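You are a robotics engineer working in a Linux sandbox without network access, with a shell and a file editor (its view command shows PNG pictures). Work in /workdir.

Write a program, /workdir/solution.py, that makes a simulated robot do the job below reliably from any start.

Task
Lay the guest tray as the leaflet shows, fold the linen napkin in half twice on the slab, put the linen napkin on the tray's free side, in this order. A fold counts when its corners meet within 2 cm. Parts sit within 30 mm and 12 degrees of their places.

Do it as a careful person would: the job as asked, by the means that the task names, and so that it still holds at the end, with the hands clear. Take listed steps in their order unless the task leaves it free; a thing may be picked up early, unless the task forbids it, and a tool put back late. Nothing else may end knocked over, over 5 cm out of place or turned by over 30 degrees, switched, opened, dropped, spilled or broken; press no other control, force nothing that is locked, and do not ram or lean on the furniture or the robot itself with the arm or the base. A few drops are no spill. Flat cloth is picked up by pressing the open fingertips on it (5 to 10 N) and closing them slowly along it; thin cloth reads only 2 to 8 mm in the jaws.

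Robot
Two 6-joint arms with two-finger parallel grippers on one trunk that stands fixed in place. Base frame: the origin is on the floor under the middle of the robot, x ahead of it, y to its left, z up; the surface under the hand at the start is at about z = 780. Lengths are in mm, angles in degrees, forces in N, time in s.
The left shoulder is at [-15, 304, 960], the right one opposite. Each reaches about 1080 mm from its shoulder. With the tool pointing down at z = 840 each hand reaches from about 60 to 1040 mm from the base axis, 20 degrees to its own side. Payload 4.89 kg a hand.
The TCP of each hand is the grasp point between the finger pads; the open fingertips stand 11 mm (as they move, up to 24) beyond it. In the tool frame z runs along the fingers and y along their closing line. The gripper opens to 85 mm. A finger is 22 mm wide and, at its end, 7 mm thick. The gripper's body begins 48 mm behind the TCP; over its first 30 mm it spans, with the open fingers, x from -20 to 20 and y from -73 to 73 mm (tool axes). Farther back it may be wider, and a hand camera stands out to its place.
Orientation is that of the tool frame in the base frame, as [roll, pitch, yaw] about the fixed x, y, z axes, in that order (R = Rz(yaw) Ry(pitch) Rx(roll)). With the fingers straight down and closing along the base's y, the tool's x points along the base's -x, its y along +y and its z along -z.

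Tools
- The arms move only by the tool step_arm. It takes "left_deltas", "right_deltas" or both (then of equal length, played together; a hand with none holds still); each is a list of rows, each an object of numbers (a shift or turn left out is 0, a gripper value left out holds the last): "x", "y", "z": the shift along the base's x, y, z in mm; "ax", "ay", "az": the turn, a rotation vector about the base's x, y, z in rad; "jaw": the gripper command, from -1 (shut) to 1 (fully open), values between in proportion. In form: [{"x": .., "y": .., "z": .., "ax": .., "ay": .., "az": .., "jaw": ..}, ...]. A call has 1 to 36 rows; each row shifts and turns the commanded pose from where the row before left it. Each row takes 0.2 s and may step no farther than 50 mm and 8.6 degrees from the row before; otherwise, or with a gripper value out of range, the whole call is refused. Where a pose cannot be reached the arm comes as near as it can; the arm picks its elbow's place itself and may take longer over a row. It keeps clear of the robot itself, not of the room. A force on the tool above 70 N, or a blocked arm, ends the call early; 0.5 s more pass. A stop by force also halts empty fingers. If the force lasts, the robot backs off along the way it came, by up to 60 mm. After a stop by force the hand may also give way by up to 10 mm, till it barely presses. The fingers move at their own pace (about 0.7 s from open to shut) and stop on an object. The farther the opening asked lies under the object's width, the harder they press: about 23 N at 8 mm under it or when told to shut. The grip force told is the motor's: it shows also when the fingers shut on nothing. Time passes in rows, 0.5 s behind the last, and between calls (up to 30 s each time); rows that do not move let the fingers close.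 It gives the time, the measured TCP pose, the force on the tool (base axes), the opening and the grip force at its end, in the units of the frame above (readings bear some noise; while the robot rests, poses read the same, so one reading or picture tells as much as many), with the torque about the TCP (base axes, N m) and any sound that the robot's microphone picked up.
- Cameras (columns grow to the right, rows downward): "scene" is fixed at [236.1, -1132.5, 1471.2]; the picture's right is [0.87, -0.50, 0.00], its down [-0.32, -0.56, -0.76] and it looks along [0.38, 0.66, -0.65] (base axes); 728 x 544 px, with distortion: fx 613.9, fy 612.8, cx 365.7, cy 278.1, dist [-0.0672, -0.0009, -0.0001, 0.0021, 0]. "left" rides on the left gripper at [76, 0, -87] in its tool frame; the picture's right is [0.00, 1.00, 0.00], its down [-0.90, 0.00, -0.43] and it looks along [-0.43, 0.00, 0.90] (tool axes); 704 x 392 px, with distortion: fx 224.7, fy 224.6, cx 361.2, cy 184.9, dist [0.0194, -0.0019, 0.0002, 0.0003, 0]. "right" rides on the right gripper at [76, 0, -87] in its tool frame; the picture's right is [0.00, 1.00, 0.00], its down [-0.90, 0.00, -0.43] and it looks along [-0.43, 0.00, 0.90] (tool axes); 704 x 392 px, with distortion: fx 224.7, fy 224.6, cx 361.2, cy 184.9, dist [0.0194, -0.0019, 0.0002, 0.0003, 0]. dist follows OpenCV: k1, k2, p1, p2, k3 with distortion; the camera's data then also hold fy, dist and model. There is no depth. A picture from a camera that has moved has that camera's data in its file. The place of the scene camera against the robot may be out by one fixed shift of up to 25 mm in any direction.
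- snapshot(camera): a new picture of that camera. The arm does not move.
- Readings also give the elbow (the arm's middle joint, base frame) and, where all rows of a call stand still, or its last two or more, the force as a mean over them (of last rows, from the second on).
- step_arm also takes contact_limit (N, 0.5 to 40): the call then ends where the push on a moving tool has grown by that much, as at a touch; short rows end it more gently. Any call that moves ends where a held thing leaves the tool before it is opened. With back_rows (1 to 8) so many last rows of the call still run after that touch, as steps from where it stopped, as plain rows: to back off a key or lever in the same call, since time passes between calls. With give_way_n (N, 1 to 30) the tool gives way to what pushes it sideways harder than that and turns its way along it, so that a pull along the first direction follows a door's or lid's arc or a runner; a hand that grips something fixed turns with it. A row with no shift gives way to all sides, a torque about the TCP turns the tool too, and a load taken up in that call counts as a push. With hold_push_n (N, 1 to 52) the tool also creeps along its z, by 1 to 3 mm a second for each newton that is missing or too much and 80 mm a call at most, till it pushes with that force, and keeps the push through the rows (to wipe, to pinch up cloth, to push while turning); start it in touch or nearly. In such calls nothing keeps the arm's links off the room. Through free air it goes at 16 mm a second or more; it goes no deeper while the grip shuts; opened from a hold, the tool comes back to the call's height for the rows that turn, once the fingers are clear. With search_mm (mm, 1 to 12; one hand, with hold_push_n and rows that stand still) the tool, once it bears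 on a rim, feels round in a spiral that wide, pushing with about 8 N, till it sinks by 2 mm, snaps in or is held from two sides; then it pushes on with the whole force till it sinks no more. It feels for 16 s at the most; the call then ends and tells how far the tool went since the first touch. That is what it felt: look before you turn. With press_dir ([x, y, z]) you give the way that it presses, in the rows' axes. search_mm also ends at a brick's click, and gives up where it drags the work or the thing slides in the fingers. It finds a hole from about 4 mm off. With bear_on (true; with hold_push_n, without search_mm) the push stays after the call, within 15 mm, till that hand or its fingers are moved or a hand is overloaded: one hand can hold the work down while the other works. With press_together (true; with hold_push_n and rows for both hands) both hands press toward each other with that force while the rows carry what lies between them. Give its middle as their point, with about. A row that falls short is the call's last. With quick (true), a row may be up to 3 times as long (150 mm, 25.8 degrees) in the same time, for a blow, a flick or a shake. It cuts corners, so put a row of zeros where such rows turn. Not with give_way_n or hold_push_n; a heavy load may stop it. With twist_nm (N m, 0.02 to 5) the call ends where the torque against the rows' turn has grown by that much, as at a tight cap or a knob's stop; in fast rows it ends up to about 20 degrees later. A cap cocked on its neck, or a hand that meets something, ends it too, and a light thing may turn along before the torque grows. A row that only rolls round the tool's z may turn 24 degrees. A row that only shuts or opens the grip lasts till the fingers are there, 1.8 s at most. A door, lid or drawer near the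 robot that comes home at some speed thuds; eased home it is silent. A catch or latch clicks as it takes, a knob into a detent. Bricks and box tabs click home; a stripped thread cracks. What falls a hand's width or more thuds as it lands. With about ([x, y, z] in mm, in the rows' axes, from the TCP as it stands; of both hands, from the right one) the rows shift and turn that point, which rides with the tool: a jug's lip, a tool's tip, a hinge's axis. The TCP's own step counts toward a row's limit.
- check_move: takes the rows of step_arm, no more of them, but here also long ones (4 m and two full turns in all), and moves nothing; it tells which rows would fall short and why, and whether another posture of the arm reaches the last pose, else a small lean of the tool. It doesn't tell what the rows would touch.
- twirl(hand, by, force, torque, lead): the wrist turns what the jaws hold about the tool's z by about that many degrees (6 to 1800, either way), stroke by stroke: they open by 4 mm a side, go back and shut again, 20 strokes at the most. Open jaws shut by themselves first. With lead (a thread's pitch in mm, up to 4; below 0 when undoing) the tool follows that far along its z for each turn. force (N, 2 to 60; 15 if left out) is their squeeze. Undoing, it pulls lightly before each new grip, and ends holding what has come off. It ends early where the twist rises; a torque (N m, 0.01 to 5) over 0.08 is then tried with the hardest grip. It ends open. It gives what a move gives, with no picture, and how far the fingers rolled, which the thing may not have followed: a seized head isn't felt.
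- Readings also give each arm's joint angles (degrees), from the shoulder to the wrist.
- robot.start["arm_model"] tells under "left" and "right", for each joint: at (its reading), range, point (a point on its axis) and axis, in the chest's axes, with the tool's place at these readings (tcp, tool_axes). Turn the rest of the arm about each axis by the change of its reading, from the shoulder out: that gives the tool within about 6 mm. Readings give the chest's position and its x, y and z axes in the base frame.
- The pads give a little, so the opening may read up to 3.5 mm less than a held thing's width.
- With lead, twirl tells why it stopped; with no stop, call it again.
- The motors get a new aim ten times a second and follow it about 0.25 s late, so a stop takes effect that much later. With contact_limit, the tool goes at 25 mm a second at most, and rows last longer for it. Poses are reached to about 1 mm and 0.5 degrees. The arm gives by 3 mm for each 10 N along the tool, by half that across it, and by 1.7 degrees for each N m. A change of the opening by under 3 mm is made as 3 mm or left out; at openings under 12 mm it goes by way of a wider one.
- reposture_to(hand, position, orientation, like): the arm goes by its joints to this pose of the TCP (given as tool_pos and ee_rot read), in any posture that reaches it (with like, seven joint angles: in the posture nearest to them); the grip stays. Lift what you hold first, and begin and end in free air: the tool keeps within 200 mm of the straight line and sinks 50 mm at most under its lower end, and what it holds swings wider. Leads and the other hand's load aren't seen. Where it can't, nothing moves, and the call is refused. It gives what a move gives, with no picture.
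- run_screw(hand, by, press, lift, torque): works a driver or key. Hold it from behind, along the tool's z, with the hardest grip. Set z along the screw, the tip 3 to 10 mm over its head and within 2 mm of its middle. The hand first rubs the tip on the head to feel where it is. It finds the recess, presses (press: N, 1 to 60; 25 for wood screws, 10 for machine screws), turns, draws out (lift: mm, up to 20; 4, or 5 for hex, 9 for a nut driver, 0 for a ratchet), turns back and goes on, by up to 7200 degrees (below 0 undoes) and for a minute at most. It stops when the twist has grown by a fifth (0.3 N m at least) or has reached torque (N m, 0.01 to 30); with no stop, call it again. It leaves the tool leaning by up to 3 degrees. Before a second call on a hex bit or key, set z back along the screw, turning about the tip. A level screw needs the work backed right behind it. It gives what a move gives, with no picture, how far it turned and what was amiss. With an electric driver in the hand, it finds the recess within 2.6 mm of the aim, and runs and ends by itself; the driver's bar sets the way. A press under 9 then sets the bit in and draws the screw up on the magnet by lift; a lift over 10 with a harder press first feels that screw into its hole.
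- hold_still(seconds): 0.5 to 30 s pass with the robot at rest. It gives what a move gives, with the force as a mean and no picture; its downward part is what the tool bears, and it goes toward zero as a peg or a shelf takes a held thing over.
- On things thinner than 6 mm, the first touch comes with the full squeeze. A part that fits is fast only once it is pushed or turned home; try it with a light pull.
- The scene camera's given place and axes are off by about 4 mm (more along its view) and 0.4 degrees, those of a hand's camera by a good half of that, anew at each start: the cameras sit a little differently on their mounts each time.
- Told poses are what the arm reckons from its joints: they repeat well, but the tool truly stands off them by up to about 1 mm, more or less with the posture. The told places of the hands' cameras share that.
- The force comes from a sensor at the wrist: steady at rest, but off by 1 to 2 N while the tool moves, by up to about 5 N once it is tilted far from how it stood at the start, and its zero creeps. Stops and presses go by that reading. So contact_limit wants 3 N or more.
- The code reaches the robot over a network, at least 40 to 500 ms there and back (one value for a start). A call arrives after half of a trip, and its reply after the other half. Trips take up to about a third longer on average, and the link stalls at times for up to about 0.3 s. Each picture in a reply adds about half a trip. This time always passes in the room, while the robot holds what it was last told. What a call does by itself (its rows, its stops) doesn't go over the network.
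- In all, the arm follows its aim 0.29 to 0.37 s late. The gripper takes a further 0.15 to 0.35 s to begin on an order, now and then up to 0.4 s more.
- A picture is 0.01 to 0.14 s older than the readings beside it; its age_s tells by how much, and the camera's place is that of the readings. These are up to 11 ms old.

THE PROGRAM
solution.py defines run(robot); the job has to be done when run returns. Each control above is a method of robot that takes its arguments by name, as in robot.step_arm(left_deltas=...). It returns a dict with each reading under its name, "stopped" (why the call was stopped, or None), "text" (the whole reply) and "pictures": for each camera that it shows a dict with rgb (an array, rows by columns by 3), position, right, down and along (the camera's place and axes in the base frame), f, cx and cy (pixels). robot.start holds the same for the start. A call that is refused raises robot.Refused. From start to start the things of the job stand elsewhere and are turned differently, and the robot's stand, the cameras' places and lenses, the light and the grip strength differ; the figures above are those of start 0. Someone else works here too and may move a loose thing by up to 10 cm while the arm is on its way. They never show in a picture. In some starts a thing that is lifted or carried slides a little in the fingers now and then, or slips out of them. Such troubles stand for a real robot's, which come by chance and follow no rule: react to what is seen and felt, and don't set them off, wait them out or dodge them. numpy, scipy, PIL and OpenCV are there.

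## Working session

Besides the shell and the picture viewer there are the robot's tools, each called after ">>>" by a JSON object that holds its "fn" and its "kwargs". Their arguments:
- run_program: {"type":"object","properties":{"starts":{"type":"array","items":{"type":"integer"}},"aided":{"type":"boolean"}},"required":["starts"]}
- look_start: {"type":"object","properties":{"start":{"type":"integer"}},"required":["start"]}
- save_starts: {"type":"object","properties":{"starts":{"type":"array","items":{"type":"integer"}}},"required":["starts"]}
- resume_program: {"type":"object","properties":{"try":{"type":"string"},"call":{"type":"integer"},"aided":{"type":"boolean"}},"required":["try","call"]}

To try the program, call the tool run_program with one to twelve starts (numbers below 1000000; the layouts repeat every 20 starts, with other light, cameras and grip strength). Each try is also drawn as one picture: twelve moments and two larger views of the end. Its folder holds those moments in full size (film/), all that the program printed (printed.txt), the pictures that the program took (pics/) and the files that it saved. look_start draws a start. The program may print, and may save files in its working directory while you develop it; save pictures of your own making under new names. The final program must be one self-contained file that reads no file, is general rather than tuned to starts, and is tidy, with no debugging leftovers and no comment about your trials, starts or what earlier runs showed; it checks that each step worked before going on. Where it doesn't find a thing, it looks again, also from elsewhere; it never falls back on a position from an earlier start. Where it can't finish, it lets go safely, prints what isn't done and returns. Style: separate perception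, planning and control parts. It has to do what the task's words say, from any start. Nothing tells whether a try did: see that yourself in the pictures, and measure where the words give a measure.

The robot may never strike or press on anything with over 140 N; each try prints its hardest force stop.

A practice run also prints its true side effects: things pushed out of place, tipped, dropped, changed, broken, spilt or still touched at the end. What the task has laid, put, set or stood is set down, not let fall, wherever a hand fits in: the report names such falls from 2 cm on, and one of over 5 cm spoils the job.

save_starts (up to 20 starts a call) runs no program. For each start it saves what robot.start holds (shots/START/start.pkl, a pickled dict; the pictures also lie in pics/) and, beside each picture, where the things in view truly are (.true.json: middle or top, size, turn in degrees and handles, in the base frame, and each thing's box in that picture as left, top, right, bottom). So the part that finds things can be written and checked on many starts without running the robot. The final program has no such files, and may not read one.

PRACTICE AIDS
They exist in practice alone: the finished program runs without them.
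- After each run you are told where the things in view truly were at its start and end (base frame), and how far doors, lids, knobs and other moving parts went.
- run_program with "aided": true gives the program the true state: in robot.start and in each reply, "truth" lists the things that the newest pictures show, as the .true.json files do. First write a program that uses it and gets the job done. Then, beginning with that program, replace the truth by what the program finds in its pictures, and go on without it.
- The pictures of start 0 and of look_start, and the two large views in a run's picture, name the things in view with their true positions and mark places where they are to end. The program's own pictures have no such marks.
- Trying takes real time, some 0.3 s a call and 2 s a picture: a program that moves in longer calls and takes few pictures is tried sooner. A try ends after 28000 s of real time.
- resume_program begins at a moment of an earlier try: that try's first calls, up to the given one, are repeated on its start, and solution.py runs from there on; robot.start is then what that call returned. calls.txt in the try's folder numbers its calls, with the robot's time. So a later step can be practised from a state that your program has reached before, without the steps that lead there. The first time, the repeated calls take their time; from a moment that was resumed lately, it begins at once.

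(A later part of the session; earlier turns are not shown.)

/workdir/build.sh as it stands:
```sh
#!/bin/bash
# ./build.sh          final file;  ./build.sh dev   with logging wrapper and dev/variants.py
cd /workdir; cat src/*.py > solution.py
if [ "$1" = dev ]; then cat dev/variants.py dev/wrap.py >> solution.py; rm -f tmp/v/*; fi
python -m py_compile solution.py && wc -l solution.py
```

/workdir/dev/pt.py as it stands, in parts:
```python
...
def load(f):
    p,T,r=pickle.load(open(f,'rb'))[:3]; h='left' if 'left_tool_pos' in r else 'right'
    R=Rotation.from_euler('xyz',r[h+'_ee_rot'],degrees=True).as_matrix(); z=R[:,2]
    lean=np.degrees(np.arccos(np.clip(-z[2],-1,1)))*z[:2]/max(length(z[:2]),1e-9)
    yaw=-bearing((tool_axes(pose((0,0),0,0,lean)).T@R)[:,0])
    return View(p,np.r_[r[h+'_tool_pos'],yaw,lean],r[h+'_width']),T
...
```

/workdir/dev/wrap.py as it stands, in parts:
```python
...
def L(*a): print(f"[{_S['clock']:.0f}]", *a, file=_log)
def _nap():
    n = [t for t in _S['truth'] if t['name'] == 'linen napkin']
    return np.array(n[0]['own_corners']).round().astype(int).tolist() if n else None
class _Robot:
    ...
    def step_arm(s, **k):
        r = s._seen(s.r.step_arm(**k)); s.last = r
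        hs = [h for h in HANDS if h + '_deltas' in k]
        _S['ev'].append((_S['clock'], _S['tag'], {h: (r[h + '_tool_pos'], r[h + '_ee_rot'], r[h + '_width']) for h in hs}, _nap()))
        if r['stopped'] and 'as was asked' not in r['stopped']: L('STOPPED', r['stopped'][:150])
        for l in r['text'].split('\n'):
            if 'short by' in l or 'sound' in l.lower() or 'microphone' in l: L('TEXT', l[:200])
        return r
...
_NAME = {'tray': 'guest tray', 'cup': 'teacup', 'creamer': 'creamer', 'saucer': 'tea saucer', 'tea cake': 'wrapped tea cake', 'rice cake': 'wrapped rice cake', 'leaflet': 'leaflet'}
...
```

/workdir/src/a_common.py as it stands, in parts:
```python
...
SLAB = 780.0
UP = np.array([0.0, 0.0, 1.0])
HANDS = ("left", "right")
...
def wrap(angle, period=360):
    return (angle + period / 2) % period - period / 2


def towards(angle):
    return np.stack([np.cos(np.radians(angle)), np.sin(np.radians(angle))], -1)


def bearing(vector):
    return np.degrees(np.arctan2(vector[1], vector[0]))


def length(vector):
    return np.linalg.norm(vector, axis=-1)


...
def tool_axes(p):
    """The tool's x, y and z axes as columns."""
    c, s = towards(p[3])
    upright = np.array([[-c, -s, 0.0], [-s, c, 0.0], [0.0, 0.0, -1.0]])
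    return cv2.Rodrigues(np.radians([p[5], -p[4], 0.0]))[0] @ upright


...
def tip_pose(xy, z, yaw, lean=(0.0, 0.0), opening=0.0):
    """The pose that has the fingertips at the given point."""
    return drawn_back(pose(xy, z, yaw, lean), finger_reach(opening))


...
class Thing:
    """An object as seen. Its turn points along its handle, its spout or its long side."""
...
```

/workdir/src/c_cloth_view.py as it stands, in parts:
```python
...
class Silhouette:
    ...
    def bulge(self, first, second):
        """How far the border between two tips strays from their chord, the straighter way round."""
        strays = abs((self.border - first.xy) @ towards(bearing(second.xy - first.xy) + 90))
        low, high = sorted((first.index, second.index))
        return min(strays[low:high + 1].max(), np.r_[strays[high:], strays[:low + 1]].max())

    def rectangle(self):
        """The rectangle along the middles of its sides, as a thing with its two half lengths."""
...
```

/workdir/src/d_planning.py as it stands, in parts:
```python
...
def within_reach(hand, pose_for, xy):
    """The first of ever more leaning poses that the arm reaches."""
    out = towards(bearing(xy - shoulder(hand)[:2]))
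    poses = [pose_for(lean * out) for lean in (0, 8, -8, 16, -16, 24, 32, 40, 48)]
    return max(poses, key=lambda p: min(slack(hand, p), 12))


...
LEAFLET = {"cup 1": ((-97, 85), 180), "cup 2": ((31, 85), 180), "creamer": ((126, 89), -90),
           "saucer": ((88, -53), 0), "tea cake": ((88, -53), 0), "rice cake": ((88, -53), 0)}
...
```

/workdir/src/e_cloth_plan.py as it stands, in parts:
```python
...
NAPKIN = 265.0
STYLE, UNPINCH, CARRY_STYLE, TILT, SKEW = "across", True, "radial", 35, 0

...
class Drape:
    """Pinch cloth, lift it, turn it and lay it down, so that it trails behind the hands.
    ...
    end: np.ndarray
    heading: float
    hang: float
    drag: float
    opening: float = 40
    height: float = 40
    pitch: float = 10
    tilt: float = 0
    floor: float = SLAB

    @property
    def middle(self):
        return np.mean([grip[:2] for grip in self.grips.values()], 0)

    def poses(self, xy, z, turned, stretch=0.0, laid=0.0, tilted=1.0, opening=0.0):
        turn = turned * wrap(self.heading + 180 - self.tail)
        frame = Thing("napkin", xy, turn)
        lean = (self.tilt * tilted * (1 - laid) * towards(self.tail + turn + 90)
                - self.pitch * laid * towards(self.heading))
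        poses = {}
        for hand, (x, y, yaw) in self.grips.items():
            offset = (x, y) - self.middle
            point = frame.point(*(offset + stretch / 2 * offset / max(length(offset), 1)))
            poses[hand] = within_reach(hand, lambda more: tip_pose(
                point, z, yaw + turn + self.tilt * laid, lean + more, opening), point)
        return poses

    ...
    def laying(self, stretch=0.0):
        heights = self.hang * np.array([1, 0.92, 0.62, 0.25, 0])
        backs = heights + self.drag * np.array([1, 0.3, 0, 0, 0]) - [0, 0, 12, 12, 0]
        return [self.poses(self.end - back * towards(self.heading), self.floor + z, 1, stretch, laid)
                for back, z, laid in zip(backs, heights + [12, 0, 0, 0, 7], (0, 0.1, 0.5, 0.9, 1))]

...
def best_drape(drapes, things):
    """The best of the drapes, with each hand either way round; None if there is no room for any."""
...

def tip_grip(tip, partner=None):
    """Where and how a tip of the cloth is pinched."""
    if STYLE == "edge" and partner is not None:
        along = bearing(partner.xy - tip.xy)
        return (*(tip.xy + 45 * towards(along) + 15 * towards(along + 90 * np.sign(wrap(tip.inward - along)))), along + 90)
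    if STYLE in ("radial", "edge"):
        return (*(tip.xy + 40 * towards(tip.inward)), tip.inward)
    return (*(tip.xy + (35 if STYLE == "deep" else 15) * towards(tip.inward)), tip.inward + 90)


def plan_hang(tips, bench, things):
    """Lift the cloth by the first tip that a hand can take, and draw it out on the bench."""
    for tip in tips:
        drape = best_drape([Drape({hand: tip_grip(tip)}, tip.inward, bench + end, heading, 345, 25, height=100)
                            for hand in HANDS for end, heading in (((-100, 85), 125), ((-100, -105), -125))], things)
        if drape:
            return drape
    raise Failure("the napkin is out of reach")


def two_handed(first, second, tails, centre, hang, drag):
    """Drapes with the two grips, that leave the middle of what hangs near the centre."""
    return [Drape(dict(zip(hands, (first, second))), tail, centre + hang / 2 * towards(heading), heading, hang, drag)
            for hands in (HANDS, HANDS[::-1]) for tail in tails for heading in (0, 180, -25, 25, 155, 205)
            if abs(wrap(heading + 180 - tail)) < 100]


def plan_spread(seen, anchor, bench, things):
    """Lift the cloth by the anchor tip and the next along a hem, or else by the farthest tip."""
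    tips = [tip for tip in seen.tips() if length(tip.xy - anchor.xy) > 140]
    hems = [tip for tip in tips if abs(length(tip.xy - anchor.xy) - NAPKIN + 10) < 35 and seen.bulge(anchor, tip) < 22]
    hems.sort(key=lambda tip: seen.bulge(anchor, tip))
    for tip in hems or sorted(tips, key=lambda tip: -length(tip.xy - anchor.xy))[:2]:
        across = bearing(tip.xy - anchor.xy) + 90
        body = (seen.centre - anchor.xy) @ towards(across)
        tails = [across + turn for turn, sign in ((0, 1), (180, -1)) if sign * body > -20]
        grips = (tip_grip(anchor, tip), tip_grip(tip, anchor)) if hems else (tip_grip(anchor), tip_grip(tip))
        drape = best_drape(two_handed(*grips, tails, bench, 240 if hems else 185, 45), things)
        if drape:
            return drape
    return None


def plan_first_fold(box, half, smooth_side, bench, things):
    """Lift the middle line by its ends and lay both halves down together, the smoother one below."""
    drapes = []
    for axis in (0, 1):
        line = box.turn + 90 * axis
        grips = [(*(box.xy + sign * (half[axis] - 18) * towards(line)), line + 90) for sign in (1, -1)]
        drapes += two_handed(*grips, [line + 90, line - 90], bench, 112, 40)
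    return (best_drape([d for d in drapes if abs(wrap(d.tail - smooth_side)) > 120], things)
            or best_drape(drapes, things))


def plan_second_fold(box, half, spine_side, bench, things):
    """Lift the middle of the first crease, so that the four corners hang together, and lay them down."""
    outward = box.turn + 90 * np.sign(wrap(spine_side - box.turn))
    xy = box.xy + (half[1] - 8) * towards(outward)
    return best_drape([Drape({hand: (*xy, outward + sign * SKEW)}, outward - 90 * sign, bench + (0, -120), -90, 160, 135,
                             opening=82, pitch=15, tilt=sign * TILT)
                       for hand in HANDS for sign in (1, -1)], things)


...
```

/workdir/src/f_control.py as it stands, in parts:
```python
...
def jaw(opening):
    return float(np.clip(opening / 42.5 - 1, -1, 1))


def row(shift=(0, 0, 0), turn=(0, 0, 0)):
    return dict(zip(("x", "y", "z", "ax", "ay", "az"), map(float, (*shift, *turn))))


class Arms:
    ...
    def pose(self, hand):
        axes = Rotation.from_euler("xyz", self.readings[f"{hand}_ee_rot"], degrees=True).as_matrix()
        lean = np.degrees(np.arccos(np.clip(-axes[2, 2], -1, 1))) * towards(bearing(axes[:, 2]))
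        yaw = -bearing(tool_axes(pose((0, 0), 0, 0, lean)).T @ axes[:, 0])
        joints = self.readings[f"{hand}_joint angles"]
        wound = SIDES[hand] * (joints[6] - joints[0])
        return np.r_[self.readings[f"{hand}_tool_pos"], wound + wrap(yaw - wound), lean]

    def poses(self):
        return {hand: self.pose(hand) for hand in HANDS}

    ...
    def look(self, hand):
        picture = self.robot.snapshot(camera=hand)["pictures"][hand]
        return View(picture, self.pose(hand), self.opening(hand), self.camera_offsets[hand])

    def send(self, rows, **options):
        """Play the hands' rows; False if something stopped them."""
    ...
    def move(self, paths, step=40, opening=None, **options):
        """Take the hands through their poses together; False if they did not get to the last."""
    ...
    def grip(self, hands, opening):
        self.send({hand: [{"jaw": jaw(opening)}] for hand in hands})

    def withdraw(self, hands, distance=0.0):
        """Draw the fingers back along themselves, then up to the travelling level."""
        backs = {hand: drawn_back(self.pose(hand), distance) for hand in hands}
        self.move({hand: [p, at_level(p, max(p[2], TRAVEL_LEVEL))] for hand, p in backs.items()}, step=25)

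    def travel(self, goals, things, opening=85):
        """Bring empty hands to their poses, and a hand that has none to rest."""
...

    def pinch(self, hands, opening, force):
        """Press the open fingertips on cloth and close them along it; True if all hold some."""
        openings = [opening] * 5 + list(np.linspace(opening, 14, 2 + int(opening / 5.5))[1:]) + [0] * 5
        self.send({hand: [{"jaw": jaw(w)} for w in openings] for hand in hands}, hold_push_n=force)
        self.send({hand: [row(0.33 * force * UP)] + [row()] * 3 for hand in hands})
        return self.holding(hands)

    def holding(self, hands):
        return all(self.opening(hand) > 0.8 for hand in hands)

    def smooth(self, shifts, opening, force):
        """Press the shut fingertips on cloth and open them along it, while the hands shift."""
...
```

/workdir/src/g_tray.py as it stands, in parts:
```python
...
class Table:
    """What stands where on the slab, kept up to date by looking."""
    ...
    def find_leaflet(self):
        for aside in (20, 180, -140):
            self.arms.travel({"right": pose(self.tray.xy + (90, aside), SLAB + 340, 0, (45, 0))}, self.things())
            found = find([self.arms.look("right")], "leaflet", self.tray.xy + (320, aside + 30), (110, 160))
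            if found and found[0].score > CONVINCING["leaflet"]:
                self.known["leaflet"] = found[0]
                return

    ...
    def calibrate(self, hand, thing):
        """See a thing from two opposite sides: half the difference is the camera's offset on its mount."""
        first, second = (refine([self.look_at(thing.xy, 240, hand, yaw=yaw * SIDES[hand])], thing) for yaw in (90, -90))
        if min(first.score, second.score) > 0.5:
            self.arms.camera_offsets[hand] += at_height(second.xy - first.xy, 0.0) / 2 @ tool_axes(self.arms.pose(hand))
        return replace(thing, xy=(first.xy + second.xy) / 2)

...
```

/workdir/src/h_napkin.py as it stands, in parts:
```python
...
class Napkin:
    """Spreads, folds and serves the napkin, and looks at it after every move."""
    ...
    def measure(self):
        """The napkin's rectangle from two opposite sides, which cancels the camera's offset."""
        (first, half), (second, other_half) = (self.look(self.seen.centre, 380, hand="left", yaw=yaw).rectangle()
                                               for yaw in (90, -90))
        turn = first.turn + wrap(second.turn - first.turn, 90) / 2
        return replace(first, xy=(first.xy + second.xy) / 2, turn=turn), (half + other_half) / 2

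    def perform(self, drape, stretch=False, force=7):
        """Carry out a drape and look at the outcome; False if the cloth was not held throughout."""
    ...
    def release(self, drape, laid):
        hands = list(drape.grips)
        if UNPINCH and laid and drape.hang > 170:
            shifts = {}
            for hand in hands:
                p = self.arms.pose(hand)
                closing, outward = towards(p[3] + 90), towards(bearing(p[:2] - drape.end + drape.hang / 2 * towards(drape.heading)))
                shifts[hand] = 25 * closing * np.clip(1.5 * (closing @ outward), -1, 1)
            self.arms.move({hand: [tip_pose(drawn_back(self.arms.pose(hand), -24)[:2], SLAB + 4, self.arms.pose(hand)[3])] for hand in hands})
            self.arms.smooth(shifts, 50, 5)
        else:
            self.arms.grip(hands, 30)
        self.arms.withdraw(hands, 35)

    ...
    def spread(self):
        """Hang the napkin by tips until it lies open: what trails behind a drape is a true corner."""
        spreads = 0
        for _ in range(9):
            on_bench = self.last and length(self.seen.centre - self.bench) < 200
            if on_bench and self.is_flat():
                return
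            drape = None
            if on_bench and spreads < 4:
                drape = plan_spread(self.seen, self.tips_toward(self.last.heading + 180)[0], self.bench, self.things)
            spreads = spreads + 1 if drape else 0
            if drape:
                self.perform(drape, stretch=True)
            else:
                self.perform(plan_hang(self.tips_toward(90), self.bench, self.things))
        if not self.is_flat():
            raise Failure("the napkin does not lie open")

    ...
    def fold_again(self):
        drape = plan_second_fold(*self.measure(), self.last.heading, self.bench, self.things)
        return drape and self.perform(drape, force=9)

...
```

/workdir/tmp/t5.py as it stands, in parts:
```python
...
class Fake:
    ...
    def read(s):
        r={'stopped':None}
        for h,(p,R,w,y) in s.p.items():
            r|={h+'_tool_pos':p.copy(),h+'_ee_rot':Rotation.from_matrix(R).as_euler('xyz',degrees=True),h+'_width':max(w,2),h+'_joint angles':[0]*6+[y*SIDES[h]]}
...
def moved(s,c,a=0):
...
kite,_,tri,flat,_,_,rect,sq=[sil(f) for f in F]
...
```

```bash
cd /workdir && for s in 41 46 48 51; do echo == $s; sed -n '/LAID rice/,/DONE spread/p' runs/043_start$s/log.txt | grep -E "pinch|laid" | sed 's/\[\[.*//' | awk '{printf "%s ", $0} END {print ""}' | sed 's/  */ /g; s/\[[0-9]*\] //g; s/pinch/|P/g; s/laid/L/g'; done; grep -h -E "^(laid|free|hang|fold2)" runs/03[3-9]_start3/printed.txt | cut -c1-150 | tail -32
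```

```text
== 41
|P [1.7] L True [1.7] |P [1.7, 2.0] L True [1.7, 2.0] |P [2.0, 2.0] L True [2.0, 2.0] |P [7.2, 2.0] L False [0.0, 2.0] |P [2.0, 6.4] L True [2.0, 2.0] |P [2.9] L True [2.9] |P [1.7, 2.9] L True [1.7, 2.9] |P [2.0, 5.2] L True [2.0, 2.9] |P [5.2, 1.7] L True [1.7, 1.7] 
== 46
|P [0.0] L False [0.0] |P [0.7] L False [0.7] |P [1.5] L True [1.5] |P [1.1, 4.1] L False [0.7, 2.2] |P [3.7, 4.8] L True [2.2, 2.2] |P [1.9, 3.3] L True [1.9, 2.2] |P [2.2, 4.1] L True [1.9, 4.1] |P [4.1] L True [4.1] |P [4.4, 4.8] L True [2.2, 4.4] 
== 48
|P [1.5] L True [1.5] |P [1.5, 2.0] L True [1.5, 2.0] |P [2.0, 2.0] L True [2.0, 2.0] |P [2.4, 8.0] L True [2.4, 1.5] |P [2.4, 7.1] L True [2.4, 2.4] |P [2.4] L True [2.4] |P [4.3, 4.1] L True [2.8, 2.4] |P [3.6] L True [2.8] |P [2.4, 2.8] L True [2.4, 2.8] 
== 51
|P [1.9] L True [1.9] |P [1.9, 1.5] L True [1.9, 1.9] |P [7.2, 7.6] L False [0.0, 1.5] |P [1.9, 2.3] L True [1.9, 1.9] |P [2.3, 2.3] L True [2.3, 1.9] |P [2.3] L True [2.3] |P [3.0, 2.3] L True [2.7, 2.3] |P [1.9, 8.4] L True [1.9, 3.0] |P [6.8, 8.4] L True [1.9, 2.3] 
hang 367.5 corners [[567, 307, 816], [538, 335, 830], [553, 317, 819], [576, 314, 807]] open 0.11 top 995.0
laid 372.1 corners [[570, 211, 791], [536, 218, 791], [550, 223, 783], [579, 214, 809]] open 0.23 top 809.0
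free 375.0 corners [[571, 213, 789], [536, 219, 791], [550, 225, 781], [580, 217, 806]] open 0.24 top 806.0
fold2 378.4 corners [[571, 213, 789], [536, 219, 791], [550, 225, 781], [580, 217, 806]] open 0.24 top 806.0
hang 364.3 corners [[516, 294, 824], [528, 333, 838], [528, 307, 828], [523, 299, 823]] open 0.11 top 1009.0
laid 368.9 corners [[509, 210, 782], [534, 211, 797], [535, 218, 783], [519, 214, 795]] open 0.24 top 817.0
free 371.8 corners [[509, 210, 782], [532, 208, 798], [534, 218, 784], [519, 214, 795]] open 0.26 top 801.0
fold2 375.1 corners [[509, 210, 782], [532, 208, 798], [534, 218, 784], [519, 214, 795]] open 0.26 top 801.0
hang 376.5 corners [[489, 143, 804], [445, 159, 807], [470, 151, 797], [482, 182, 801]] open 0.1 top 970.0
laid 380.8 corners [[522, 120, 782], [507, 145, 797], [503, 146, 781], [523, 166, 785]] open 0.21 top 815.0
free 384.2 corners [[521, 121, 782], [508, 145, 798], [503, 146, 781], [523, 166, 786]] open 0.25 top 812.0
fold2 391.2 corners [[521, 121, 782], [508, 145, 798], [503, 146, 781], [523, 166, 786]] open 0.25 top 812.0
hang 375.4 corners [[494, 140, 801], [441, 150, 805], [473, 154, 793], [489, 159, 801]] open 0.1 top 982.0
laid 379.6 corners [[520, 120, 782], [511, 146, 796], [506, 155, 781], [522, 142, 783]] open 0.22 top 810.0
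free 382.7 corners [[520, 116, 782], [509, 147, 796], [504, 153, 781], [521, 140, 783]] open 0.24 top 815.0
fold2 389.8 corners [[520, 116, 782], [509, 147, 796], [504, 153, 781], [521, 140, 783]] open 0.24 top 815.0
hang 377.3 corners [[422, 170, 800], [384, 181, 804], [410, 185, 794], [424, 199, 800]] open 0.1 top 982.0
laid 383.4 corners [[542, 115, 783], [543, 134, 800], [536, 149, 786], [559, 167, 794]] open 0.24 top 811.0
free 386.6 corners [[542, 108, 784], [542, 128, 800], [535, 142, 784], [557, 160, 794]] open 0.26 top 812.0
fold2 393.9 corners [[542, 108, 784], [542, 128, 800], [535, 142, 784], [557, 160, 794]] open 0.26 top 812.0
hang 364.9 corners [[516, 364, 824], [528, 402, 838], [528, 377, 827], [523, 369, 823]] open 0.11 top 1009.0
laid 370.1 corners [[503, 213, 782], [526, 209, 798], [528, 218, 783], [514, 213, 796]] open 0.25 top 818.0
free 372.8 corners [[503, 213, 782], [524, 207, 798], [526, 216, 784], [514, 213, 796]] open 0.27 top 798.0
fold2 376.0 corners [[503, 213, 782], [524, 207, 798], [526, 216, 784], [514, 213, 796]] open 0.27 top 798.0
```

```bash
cd /workdir && python - <<'E'
import re
def sub(f,a,b,n=1):
    s=open(f).read(); assert a in s,(f,a); open(f,'w').write(s.replace(a,b) if n==0 else s.replace(a,b,n))
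f='src/f_control.py'
s=open(f).read()
a=s.index('    def pinch('); b=s.index('    def holding')
s=s[:a]+'''    def press(self, hands, opening, force):
        """Press the open fingertips down, and rock each hand until both of its fingers bear."""
        idle = {hand: np.array(self.readings[f"{hand}_torque"]) for hand in hands}
        rows = {hand: [row()] * 5 for hand in hands}
        for _ in range(5):
            self.send(rows, hold_push_n=force)
            axes = {hand: tool_axes(self.pose(hand))[:, 0] for hand in hands}
            shares = {hand: (self.readings[f"{hand}_torque"] - idle[hand]) @ axes[hand] * 2000 / force / (opening + 7)
                      for hand in hands}
            if max(map(abs, shares.values())) < 0.4:
                break
            rows = {hand: [row(turn=0.008 * shares[hand] * axes[hand]), row()] for hand in hands}

    def pinch(self, hands, opening, force):
        """Press the open fingertips on cloth and close them along it; True if all hold some."""
        self.press(hands, opening, force)
        openings = [*np.linspace(opening, 14, 1 + int(opening / 7))[1:], 0, 0]
        self.send({hand: [dict(row(0.01 * UP), jaw=jaw(w)) for w in openings] + [row()] for hand in hands},
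                  hold_push_n=force)
        self.send({hand: [row(0.33 * force * UP)] + [row()] * 2 for hand in hands})
        return self.holding(hands)

'''+s[b:]
open(f,'w').write(s)
f='src/e_cloth_plan.py'
sub(f,'STYLE, UNPINCH, CARRY_STYLE, TILT, SKEW = "across", True, "radial", 35, 0','INSET, CARRY_STYLE, TILT, SKEW, DRAG1, DRAG2 = 32, "across", 35, 0, 150, 135')
sub(f,'    floor: float = SLAB\n\n    @property','    floor: float = SLAB\n    splay: float = 0\n\n    @property')
sub(f,'''            poses[hand] = within_reach(hand, lambda more: tip_pose(
                point, z, yaw + turn + self.tilt * laid, lean + more, opening), point)''','''            inward = (xy - point) / max(length(offset), 1)
            poses[hand] = within_reach(hand, lambda more: tip_pose(
                point, z, yaw + turn + self.tilt * laid, lean + more + self.splay * inward, opening), point)''')
sub(f,'np.array([1, 0.3, 0, 0, 0]) - [0, 0, 12, 12, 0]','np.array([1, 0.7, 0.25, 0.1, 0]) - [0, 0, 12, 12, 0]')
s=open(f).read()
a=s.index('def tip_grip'); b=s.index('def plan_hang')
s=s[:a]+'''def tip_grip(tip):
    """Where a tip of the cloth is pinched, and the yaw that closes the jaws along it."""
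    return (*(tip.xy + INSET * towards(tip.inward)), tip.inward + 90)


'''+s[b:]
a=s.index('def plan_spread'); b=s.index('def plan_first_fold')
s=s[:a]+'''def plan_spread(seen, anchor, bench, things):
    """Lift the cloth by the anchor tip and one that may be the next corner, or else by the farthest."""
    def span(tip):
        return length(tip.xy - anchor.xy)

    tips = [tip for tip in seen.tips() if span(tip) > 130]
    hems = [tip for tip in tips if abs(span(tip) - NAPKIN + 10) < 35 and seen.bulge(anchor, tip) < 22]
    corners = [tip for tip in tips if span(tip) < NAPKIN + 15 and tip.angle < 108]
    for tip in (sorted(hems, key=lambda tip: seen.bulge(anchor, tip)) or
                sorted(corners, key=lambda tip: tip.angle)[:1] + sorted(tips, key=span)[::-1][:2]):
        across = bearing(tip.xy - anchor.xy) + 90
        body = (seen.centre - anchor.xy) @ towards(across)
        tails = [across + turn for turn, sign in ((0, 1), (180, -1)) if sign * body > -20]
        hang = 235 if span(tip) < NAPKIN + 25 else 185
        drape = best_drape(two_handed(tip_grip(anchor), tip_grip(tip), tails, bench, hang, 45), things)
        if drape:
            return drape
    return None


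'''+s[b:]
s=s.replace('[line + 90, line - 90], bench, 112, 40)','[line + 90, line - 90], bench, 112, DRAG1)').replace('-90, 160, 135,','-90, 160, DRAG2,')
s=s.replace('centre + hang / 2 * towards(heading), heading','centre + (hang / 2 + drag / 4) * towards(heading), heading')
open(f,'w').write(s)
sub('src/h_napkin.py','if UNPINCH and laid and','if laid and')
E
cat > dev/variants.py <<'E'
VARIANTS = [dict(INSET=i, MODE=m, IRON=r, CARRY_STYLE=c, DRAG1=d) for i, m, r, c, d in [
    (32, 'cone', 0, 'across', 150), (25, 'cone', 0, 'radial', 150), (32, 'cone', 1, 'across', 150), (25, 'cone', 1, 'radial', 110),
    (32, 'two', 1, 'across', 150), (25, 'two', 1, 'radial', 110), (32, 'two', 0, 'across', 150), (25, 'pre', 0, 'across', 150),
    (32, 'pre', 1, 'radial', 110), (25, 'pre', 1, 'across', 150), (32, 'cone', 0, 'across', 110), (25, 'two', 1, 'across', 150)]]
FAST = True


def _survey(s):
    T = s.arms.readings['truth']; cups = []
    for t in T:
        k = {v: k for k, v in _NAME.items()}.get(t['name']) or ('napkin' if 'napkin' in t['name'] else None)
        if not k or k == 'leaflet': continue
        c, y = np.array(t['centre'][:2]), t.get('yaw', 0)
        if k == 'cup': cups.append(Thing(k, c - 13.5 * towards(y), y))
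        else: s.known[k] = Thing(k, c, y - 90 * (k == 'creamer') - 180 * (k == 'tray' and y > 0))
    s.known['cup 1'], s.known['cup 2'] = sorted(cups, key=lambda c: -c.xy[1])
    s.known['surroundings'] = replace(s.tray, kind='surroundings')
    s.find_leaflet()
    for h in HANDS: s.known['saucer'] = s.calibrate(h, s.known['saucer'])
    for k in ('cup 2', 'creamer', 'tea cake', 'rice cake'): LEAFLET.pop(k)
if FAST: Table.survey = _survey


def _fold_again(s):
    box, half = s.measure(); arms = s.arms
    outward = box.turn + 90 * np.sign(wrap(s.last.heading - box.turn)); o = towards(outward)
    if IRON:
        spots = sorted([box.xy + (half[1] - 9) * o + k * 86 * towards(outward + 90) for k in (1, -1)], key=lambda p: -p[1])
        d = best_drape([Drape({h: (*p, outward) for h, p in zip(HANDS, spots)}, outward + 180, box.xy + 60 * o, outward, 50, 0, opening=70)], s.things)
        L('iron', d is not None)
        if d:
            arms.travel(d.poses(d.middle, SLAB + 70, 0), s.things, 0)
            arms.move({h: [p] for h, p in d.poses(d.middle, SLAB + 8, 0).items()}, step=20)
            arms.smooth({h: np.zeros(2) for h in HANDS}, 70, 9); arms.withdraw(HANDS, 30); L('  ironed', _nap())
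            box, half = s.look(box.xy, 380).rectangle()
            outward = box.turn + 90 * np.sign(wrap(s.last.heading - box.turn)); o = towards(outward)
    if MODE == 'two':
        g = [(*(box.xy + k * (half[1] - 14) * o), outward) for k in (1, -1)]
        ds = two_handed(*g, [outward + 90, outward - 90], s.bench, 95, 110)
        d = best_drape([replace(x, opening=82, splay=13, pitch=15) for x in ds], s.things)
        if d:
            ok = s.perform(d, force=9)
            spine = [h for h, v in d.grips.items() if np.allclose(v[:2], g[0][:2])][0]
            s.last = replace(d, end=d.poses(d.end, SLAB, 1)[spine][:2] + 25 * towards(d.heading))
            return ok
        L('no room for two')
    d = plan_second_fold(box, half, s.last.heading, s.bench, s.things)
    if d and MODE == 'pre':
        h = list(d.grips)[0]; xy = box.xy - (half[1] - 14) * o; yaw = d.grips[h][2]
        arms.travel({h: tip_pose(xy, SLAB + 70, yaw, opening=82)}, s.things, 82)
        arms.move({h: [tip_pose(xy, SLAB + 6, yaw, opening=82)]}, step=20)
        arms.pinch([h], 82, 9); arms.grip([h], 50); arms.withdraw([h], 40); L('  precreased', _nap())
    return d and s.perform(d, force=9)
Napkin.fold_again = _fold_again
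E
python - <<'E'
f='/workdir/dev/wrap.py'; s=open(f).read()
s=s.replace("        if r['stopped'] and 'as was","        if 'hold_push_n' in k: L('      push', len(k[hs[0] + '_deltas']), [(r[h + '_width'], round(r[h + '_ft_force'][2], 1), round(float(np.array(r[h + '_torque']) @ Rotation.from_euler('xyz', r[h + '_ee_rot'], degrees=True).as_matrix()[:, 0]), 3)) for h in hs])\n        if r['stopped'] and 'as was")
open(f,'w').write(s)
E
sed -i 's/for _ in range(9):\n            on_bench/XX/' src/h_napkin.py; sed -i '/def spread/,/does not lie open/s/range(9)/range(5)/' src/h_napkin.py; ./build.sh dev; cat tmp/t5.py | head -40; python -c "
import pickle; s=pickle.load(open('shots/3/start.pkl','rb')); print({k:v for k,v in s.items() if 'torque' in k})"
```

```text
1399 solution.py
exec(open('dev/pt.py').read()); exec(''.join(open(f'src/{n}').read() for n in ('d_planning.py','e_cloth_plan.py','f_control.py','g_tray.py','h_napkin.py')))
class Fake:
    class Refused(Exception): pass
    def __init__(s):
        s.p={h:[resting_pose(h)[:3],tool_axes(resting_pose(h)),85,0.] for h in HANDS}; s.start=s.read(); s.t=0
    def read(s):
        r={'stopped':None}
        for h,(p,R,w,y) in s.p.items():
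            r|={h+'_tool_pos':p.copy(),h+'_ee_rot':Rotation.from_matrix(R).as_euler('xyz',degrees=True),h+'_width':max(w,2),h+'_joint angles':[0]*6+[y*SIDES[h]]}
        return r
    def step_arm(s,**k):
        for h in HANDS:
            rows=k.get(h+'_deltas',[]); assert len(rows)<=36
            for r in rows[:12 if 'contact_limit' in k else 99]:
                d=np.array([r.get(c,0) for c in 'xyz']); a=np.array([r.get(c,0) for c in ('ax','ay','az')]); assert length(d)<=50 and length(a)<=0.15,(d,a)
                s.p[h][0]=s.p[h][0]+d; s.p[h][1]=Rotation.from_rotvec(a).as_matrix()@s.p[h][1]; s.p[h][3]+=np.degrees(a[2])
                if 'jaw' in r: s.p[h][2]=(r['jaw']+1)*42.5
        s.t+=0.5+0.2*max(len(k.get(h+'_deltas',[])) for h in HANDS)
        return s.read()|({'stopped':'x'} if 'contact_limit' in k else {})
def sil(f):
    v,T=load(f); c=np.array([t for t in T if t['name']=='linen napkin'][0]['centre'][:2]); return napkin_silhouette(v,c,300)
def moved(s,c,a=0):
    fr=Thing('',np.array(c,float),a); return Silhouette(np.array([fr.point(*p) for p in s.border-s.centre]),s.area,fr.xy,True)
def ok(f):
    try: load(f); return True
    except KeyError: return False
F=[f for f in sorted(glob.glob('runs/01[015]*/p*.pkl'))[:8]+sorted(glob.glob('runs/039*/p*.pkl')) if ok(f)]
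kite,_,tri,flat,_,_,rect,sq=[sil(f) for f in F]
if rect.area<sq.area: rect,sq=sq,rect
heap=sil(glob.glob('runs/040_start23/p011*')[0])
for txy in ((400,-260),(500,-210),(603,-409),(400,-410),(603,-210)):
    rb=Fake(); arms=Arms(rb); tb=Table(arms); tray=tb.known['tray']=Thing('tray',np.array(txy,float),-90)
    tb.known['leaflet']=Thing('leaflet',tray.point(-100,278),-90)
    for n,(uv,t) in LEAFLET.items(): tb.known[n]=Thing(n.rstrip(' 12'),tray.point(*uv),-90+t,783)
    N=Napkin(arms,tb); N.look=lambda *a,**k:None; B=N.bench; print('tray',txy)
    def do(tag,f,**k):
        t0=time.time(); d=f(); t1=time.time()-t0
        if not d: print('   ',tag,'NONE'); return
        t=rb.t; N.perform(d,**k); print('   ',tag,{h:np.round(g).tolist() for h,g in d.grips.items()},'head',d.heading,'end',d.end,np.array(d.merit(N.things)),'cpu %.1f %.1f sim %.0f'%(t1,time.time()-t0-t1,rb.t-t)); return d
    N.seen=moved(heap,tray.xy+(-50,-420)); d=do('hang',lambda:plan_hang(N.tips_toward(90),B,N.things))
{'left_torque': [0.0, 0.0, 0.0], 'right_torque': [0.0, 0.0, 0.0]}
```

```bash
cd /workdir && sed -n 41,60p tmp/t5.py; sed -i "s/h+'_width':max(w,2),/h+'_width':max(w,2),h+'_torque':[0,0,0.],/" tmp/t5.py && python - <<'E'
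s=open('/workdir/tmp/t5.py').read()
s+='''
    if 1:
        L=print; _nap=lambda:''; exec(open('dev/variants.py').read())
        for MODE,IRON in (('two',1),('pre',0)):
            N.seen=moved(rect,B+(30,0),90-rect.rectangle()[0].turn); N.last=Drape({},0,B,0,112,0); N.measure=lambda:N.seen.rectangle(); N.look=lambda *a,**k:N.seen
            print('   ',MODE,N.fold_again(),N.last.grips,N.last.end,N.last.heading)
'''
open('/workdir/tmp/t5b.py','w').write(s)
E
python tmp/t5b.py 2>&1 | cut -c1-210
```

```text
    N.seen=moved(kite,d.end-160*towards(125),-72); d=do('diag',lambda:plan_spread(N.seen,N.tips_toward(305)[0],B,N.things),stretch=True)
    N.seen=moved(tri,d.end-60*towards(d.heading),d.heading+180); d=do('edge',lambda:plan_spread(N.seen,N.tips_toward(d.heading+180)[0],B,N.things),stretch=True)
    N.seen=moved(flat,B,d.heading); print('    flat',N.is_flat()); d=do('f1',lambda:plan_first_fold(*N.seen.rectangle(),d.heading+180,B,N.things))
    N.seen=moved(rect,B,d.heading-10); d=do('f2',lambda:plan_second_fold(*N.seen.rectangle(),d.heading,B,N.things),force=9)
    N.seen=moved(sq,d.end+(0,93),-12); d=do('serve',lambda:plan_serving(*N.seen.rectangle(),d.end,tray,N.things),force=9)
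tray (400, -260)
    hang {'right': [379.0, -591.0, -2.0]} head 125 end [445. 285.] [20.  18.7] cpu 0.2 0.1 sim 29
    diag {'right': [634.0, 70.0, 87.0], 'left': [485.0, 281.0, 11.0]} head 25 end [639.  243.8] [18.2 13.7] cpu 1.0 0.2 sim 30
    edge {'left': [509.0, 172.0, -60.0], 'right': [667.0, 99.0, 72.0]} head 180 end [416.2 200. ] [7.  2.4] cpu 1.5 0.2 sim 32
    flat True
    f1 {'left': [539.0, 314.0, 3.0], 'right': [549.0, 87.0, 3.0]} head 0 end [638.5 200. ] [18.2 18. ] cpu 1.1 0.2 sim 20
    f2 {'left': [604.0, 200.0, 0.0]} head -90 end [545.  80.] [20. 20.] cpu 0.3 0.1 sim 22
    serve {'left': [544.0, 86.0, 0.0]} head -45 end [ 412.9 -235.9] [7.6 6.1] cpu 0.2 0.1 sim 23
iron True
  ironed 
    two True {'right': (np.float64(627.8275405598213), np.float64(199.56886050167086), np.float64(179.99999999999952)), 'left': (np.float64(521.3294570022558), np.float64(199.5688605016717), np.float64(-4.60076
  precreased 
    pre True {'left': (np.float64(633.8275405598213), np.float64(199.5688605016708), np.float64(-4.4586556668946287e-13))} [545.  80.] -90
tray (500, -210)
    hang {'right': [479.0, -541.0, -2.0]} head 125 end [445. 335.] [14.6 13.3] cpu 0.3 0.1 sim 29
    diag {'right': [634.0, 120.0, 87.0], 'left': [485.0, 331.0, 11.0]} head 0 end [648.8 250. ] [20.  17.1] cpu 0.6 0.3 sim 30
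    edge {'left': [500.0, 240.0, -85.0], 'right': [613.0, 106.0, 47.0]} head 180 end [416.2 250. ] [20.  16.2] cpu 1.1 0.2 sim 31
    flat True
    f1 {'left': [539.0, 364.0, 3.0], 'right': [549.0, 137.0, 3.0]} head 0 end [638.5 250. ] [20.  19.8] cpu 1.1 0.2 sim 20
    f2 {'left': [604.0, 250.0, 0.0]} head -90 end [545. 130.] [20. 20.] cpu 0.2 0.1 sim 22
    serve {'left': [544.0, 136.0, 0.0]} head -45 end [ 512.9 -185.9] [7.6 6.1] cpu 0.1 0.1 sim 23
iron True
  ironed 
    two True {'right': (np.float64(627.8275405598213), np.float64(249.56886050167086), np.float64(179.99999999999955)), 'left': (np.float64(521.3294570022558), np.float64(249.5688605016717), np.float64(-4.56523
  precreased 
    pre True {'left': (np.float64(633.8275405598213), np.float64(249.5688605016708), np.float64(-4.636291350834654e-13))} [545. 130.] -90
tray (603, -409)
    hang {'right': [582.0, -740.0, -2.0]} head 125 end [513. 136.] [20.  18.7] cpu 0.2 0.1 sim 29
    diag {'right': [702.0, -79.0, 87.0], 'left': [553.0, 132.0, 11.0]} head 0 end [716.8  51. ] [20.  17.1] cpu 1.1 0.3 sim 31
    edge {'left': [568.0, 41.0, -85.0], 'right': [681.0, -93.0, 47.0]} head 180 end [484.2  51. ] [18.6 14.8] cpu 1.1 0.2 sim 31
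    flat True
    f1 {'left': [607.0, 165.0, 3.0], 'right': [617.0, -62.0, 3.0]} head 0 end [706.5  51. ] [20.  19.8] cpu 1.2 0.2 sim 20
    f2 {'left': [672.0, 51.0, 0.0]} head -90 end [613. -69.] [20. 20.] cpu 0.4 0.1 sim 22
    serve {'left': [612.0, -63.0, 0.0]} head -45 end [ 615.9 -384.9] [20.  18.5] cpu 0.2 0.1 sim 23
iron True
  ironed 
    two True {'right': (np.float64(695.8275405598213), np.float64(50.568860501670855), np.float64(179.99999999999952)), 'left': (np.float64(589.3294570022558), np.float64(50.56886050167169), np.float64(-4.65405
  precreased 
    pre True {'left': (np.float64(701.8275405598213), np.float64(50.568860501670805), np.float64(-4.618527782440651e-13))} [613. -69.] -90
tray (400, -410)
    hang {'right': [379.0, -741.0, -2.0]} head 125 end [445. 135.] [20.  18.7] cpu 0.2 0.1 sim 29
    diag {'right': [634.0, -80.0, 87.0], 'left': [485.0, 131.0, 11.0]} head 25 end [639.   93.8] [18.2 13.7] cpu 1.1 0.2 sim 31
    edge {'left': [509.0, 22.0, -60.0], 'right': [667.0, -51.0, 72.0]} head 180 end [416.2  50. ] [7.  2.4] cpu 1.5 0.2 sim 32
    flat True
    f1 {'left': [539.0, 164.0, 3.0], 'right': [549.0, -63.0, 3.0]} head 0 end [638.5  50. ] [18.2 18. ] cpu 1.0 0.2 sim 20
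    f2 {'left': [604.0, 50.0, 0.0]} head -90 end [545. -70.] [20. 20.] cpu 0.3 0.1 sim 22
    serve {'left': [544.0, -64.0, 0.0]} head -45 end [ 412.9 -385.9] [12.8 11.3] cpu 0.2 0.1 sim 23
iron True
  ironed 
    two True {'right': (np.float64(627.8275405598214), np.float64(49.56886050167082), np.float64(179.99999999999955)), 'left': (np.float64(521.3294570022559), np.float64(49.568860501671644), np.float64(-4.54747
  precreased 
    pre True {'left': (np.float64(633.8275405598214), np.float64(49.56886050167078), np.float64(-4.263256414560601e-13))} [545. -70.] -90
tray (603, -210)
    hang {'right': [582.0, -541.0, -2.0]} head 125 end [513. 335.] [20.  18.7] cpu 0.2 0.1 sim 29
    diag {'right': [702.0, 120.0, 87.0], 'left': [553.0, 331.0, 11.0]} head 0 end [716.8 250. ] [13.7 10.8] cpu 0.6 0.2 sim 31
    edge {'left': [568.0, 240.0, -85.0], 'right': [681.0, 106.0, 47.0]} head 180 end [484.2 250. ] [14.7 10.9] cpu 1.1 0.3 sim 31
    flat True
    f1 {'left': [607.0, 364.0, 3.0], 'right': [617.0, 137.0, 3.0]} head 0 end [706.5 250. ] [18.5 18.3] cpu 1.1 0.2 sim 20
    f2 {'left': [672.0, 250.0, 0.0]} head -90 end [613. 130.] [20. 20.] cpu 0.3 0.1 sim 22
    serve {'right': [612.0, 136.0, 0.0]} head -45 end [ 615.9 -185.9] [7.6 6.1] cpu 0.2 0.1 sim 25
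iron True
  ironed 
    two True {'right': (np.float64(695.8275405598213), np.float64(249.56886050167088), np.float64(179.99999999999955)), 'left': (np.float64(589.3294570022558), np.float64(249.56886050167174), np.float64(-4.5652
  precreased 
    pre True {'left': (np.float64(701.8275405598213), np.float64(249.56886050167083), np.float64(-4.600764214046649e-13))} [613. 130.] -90
```

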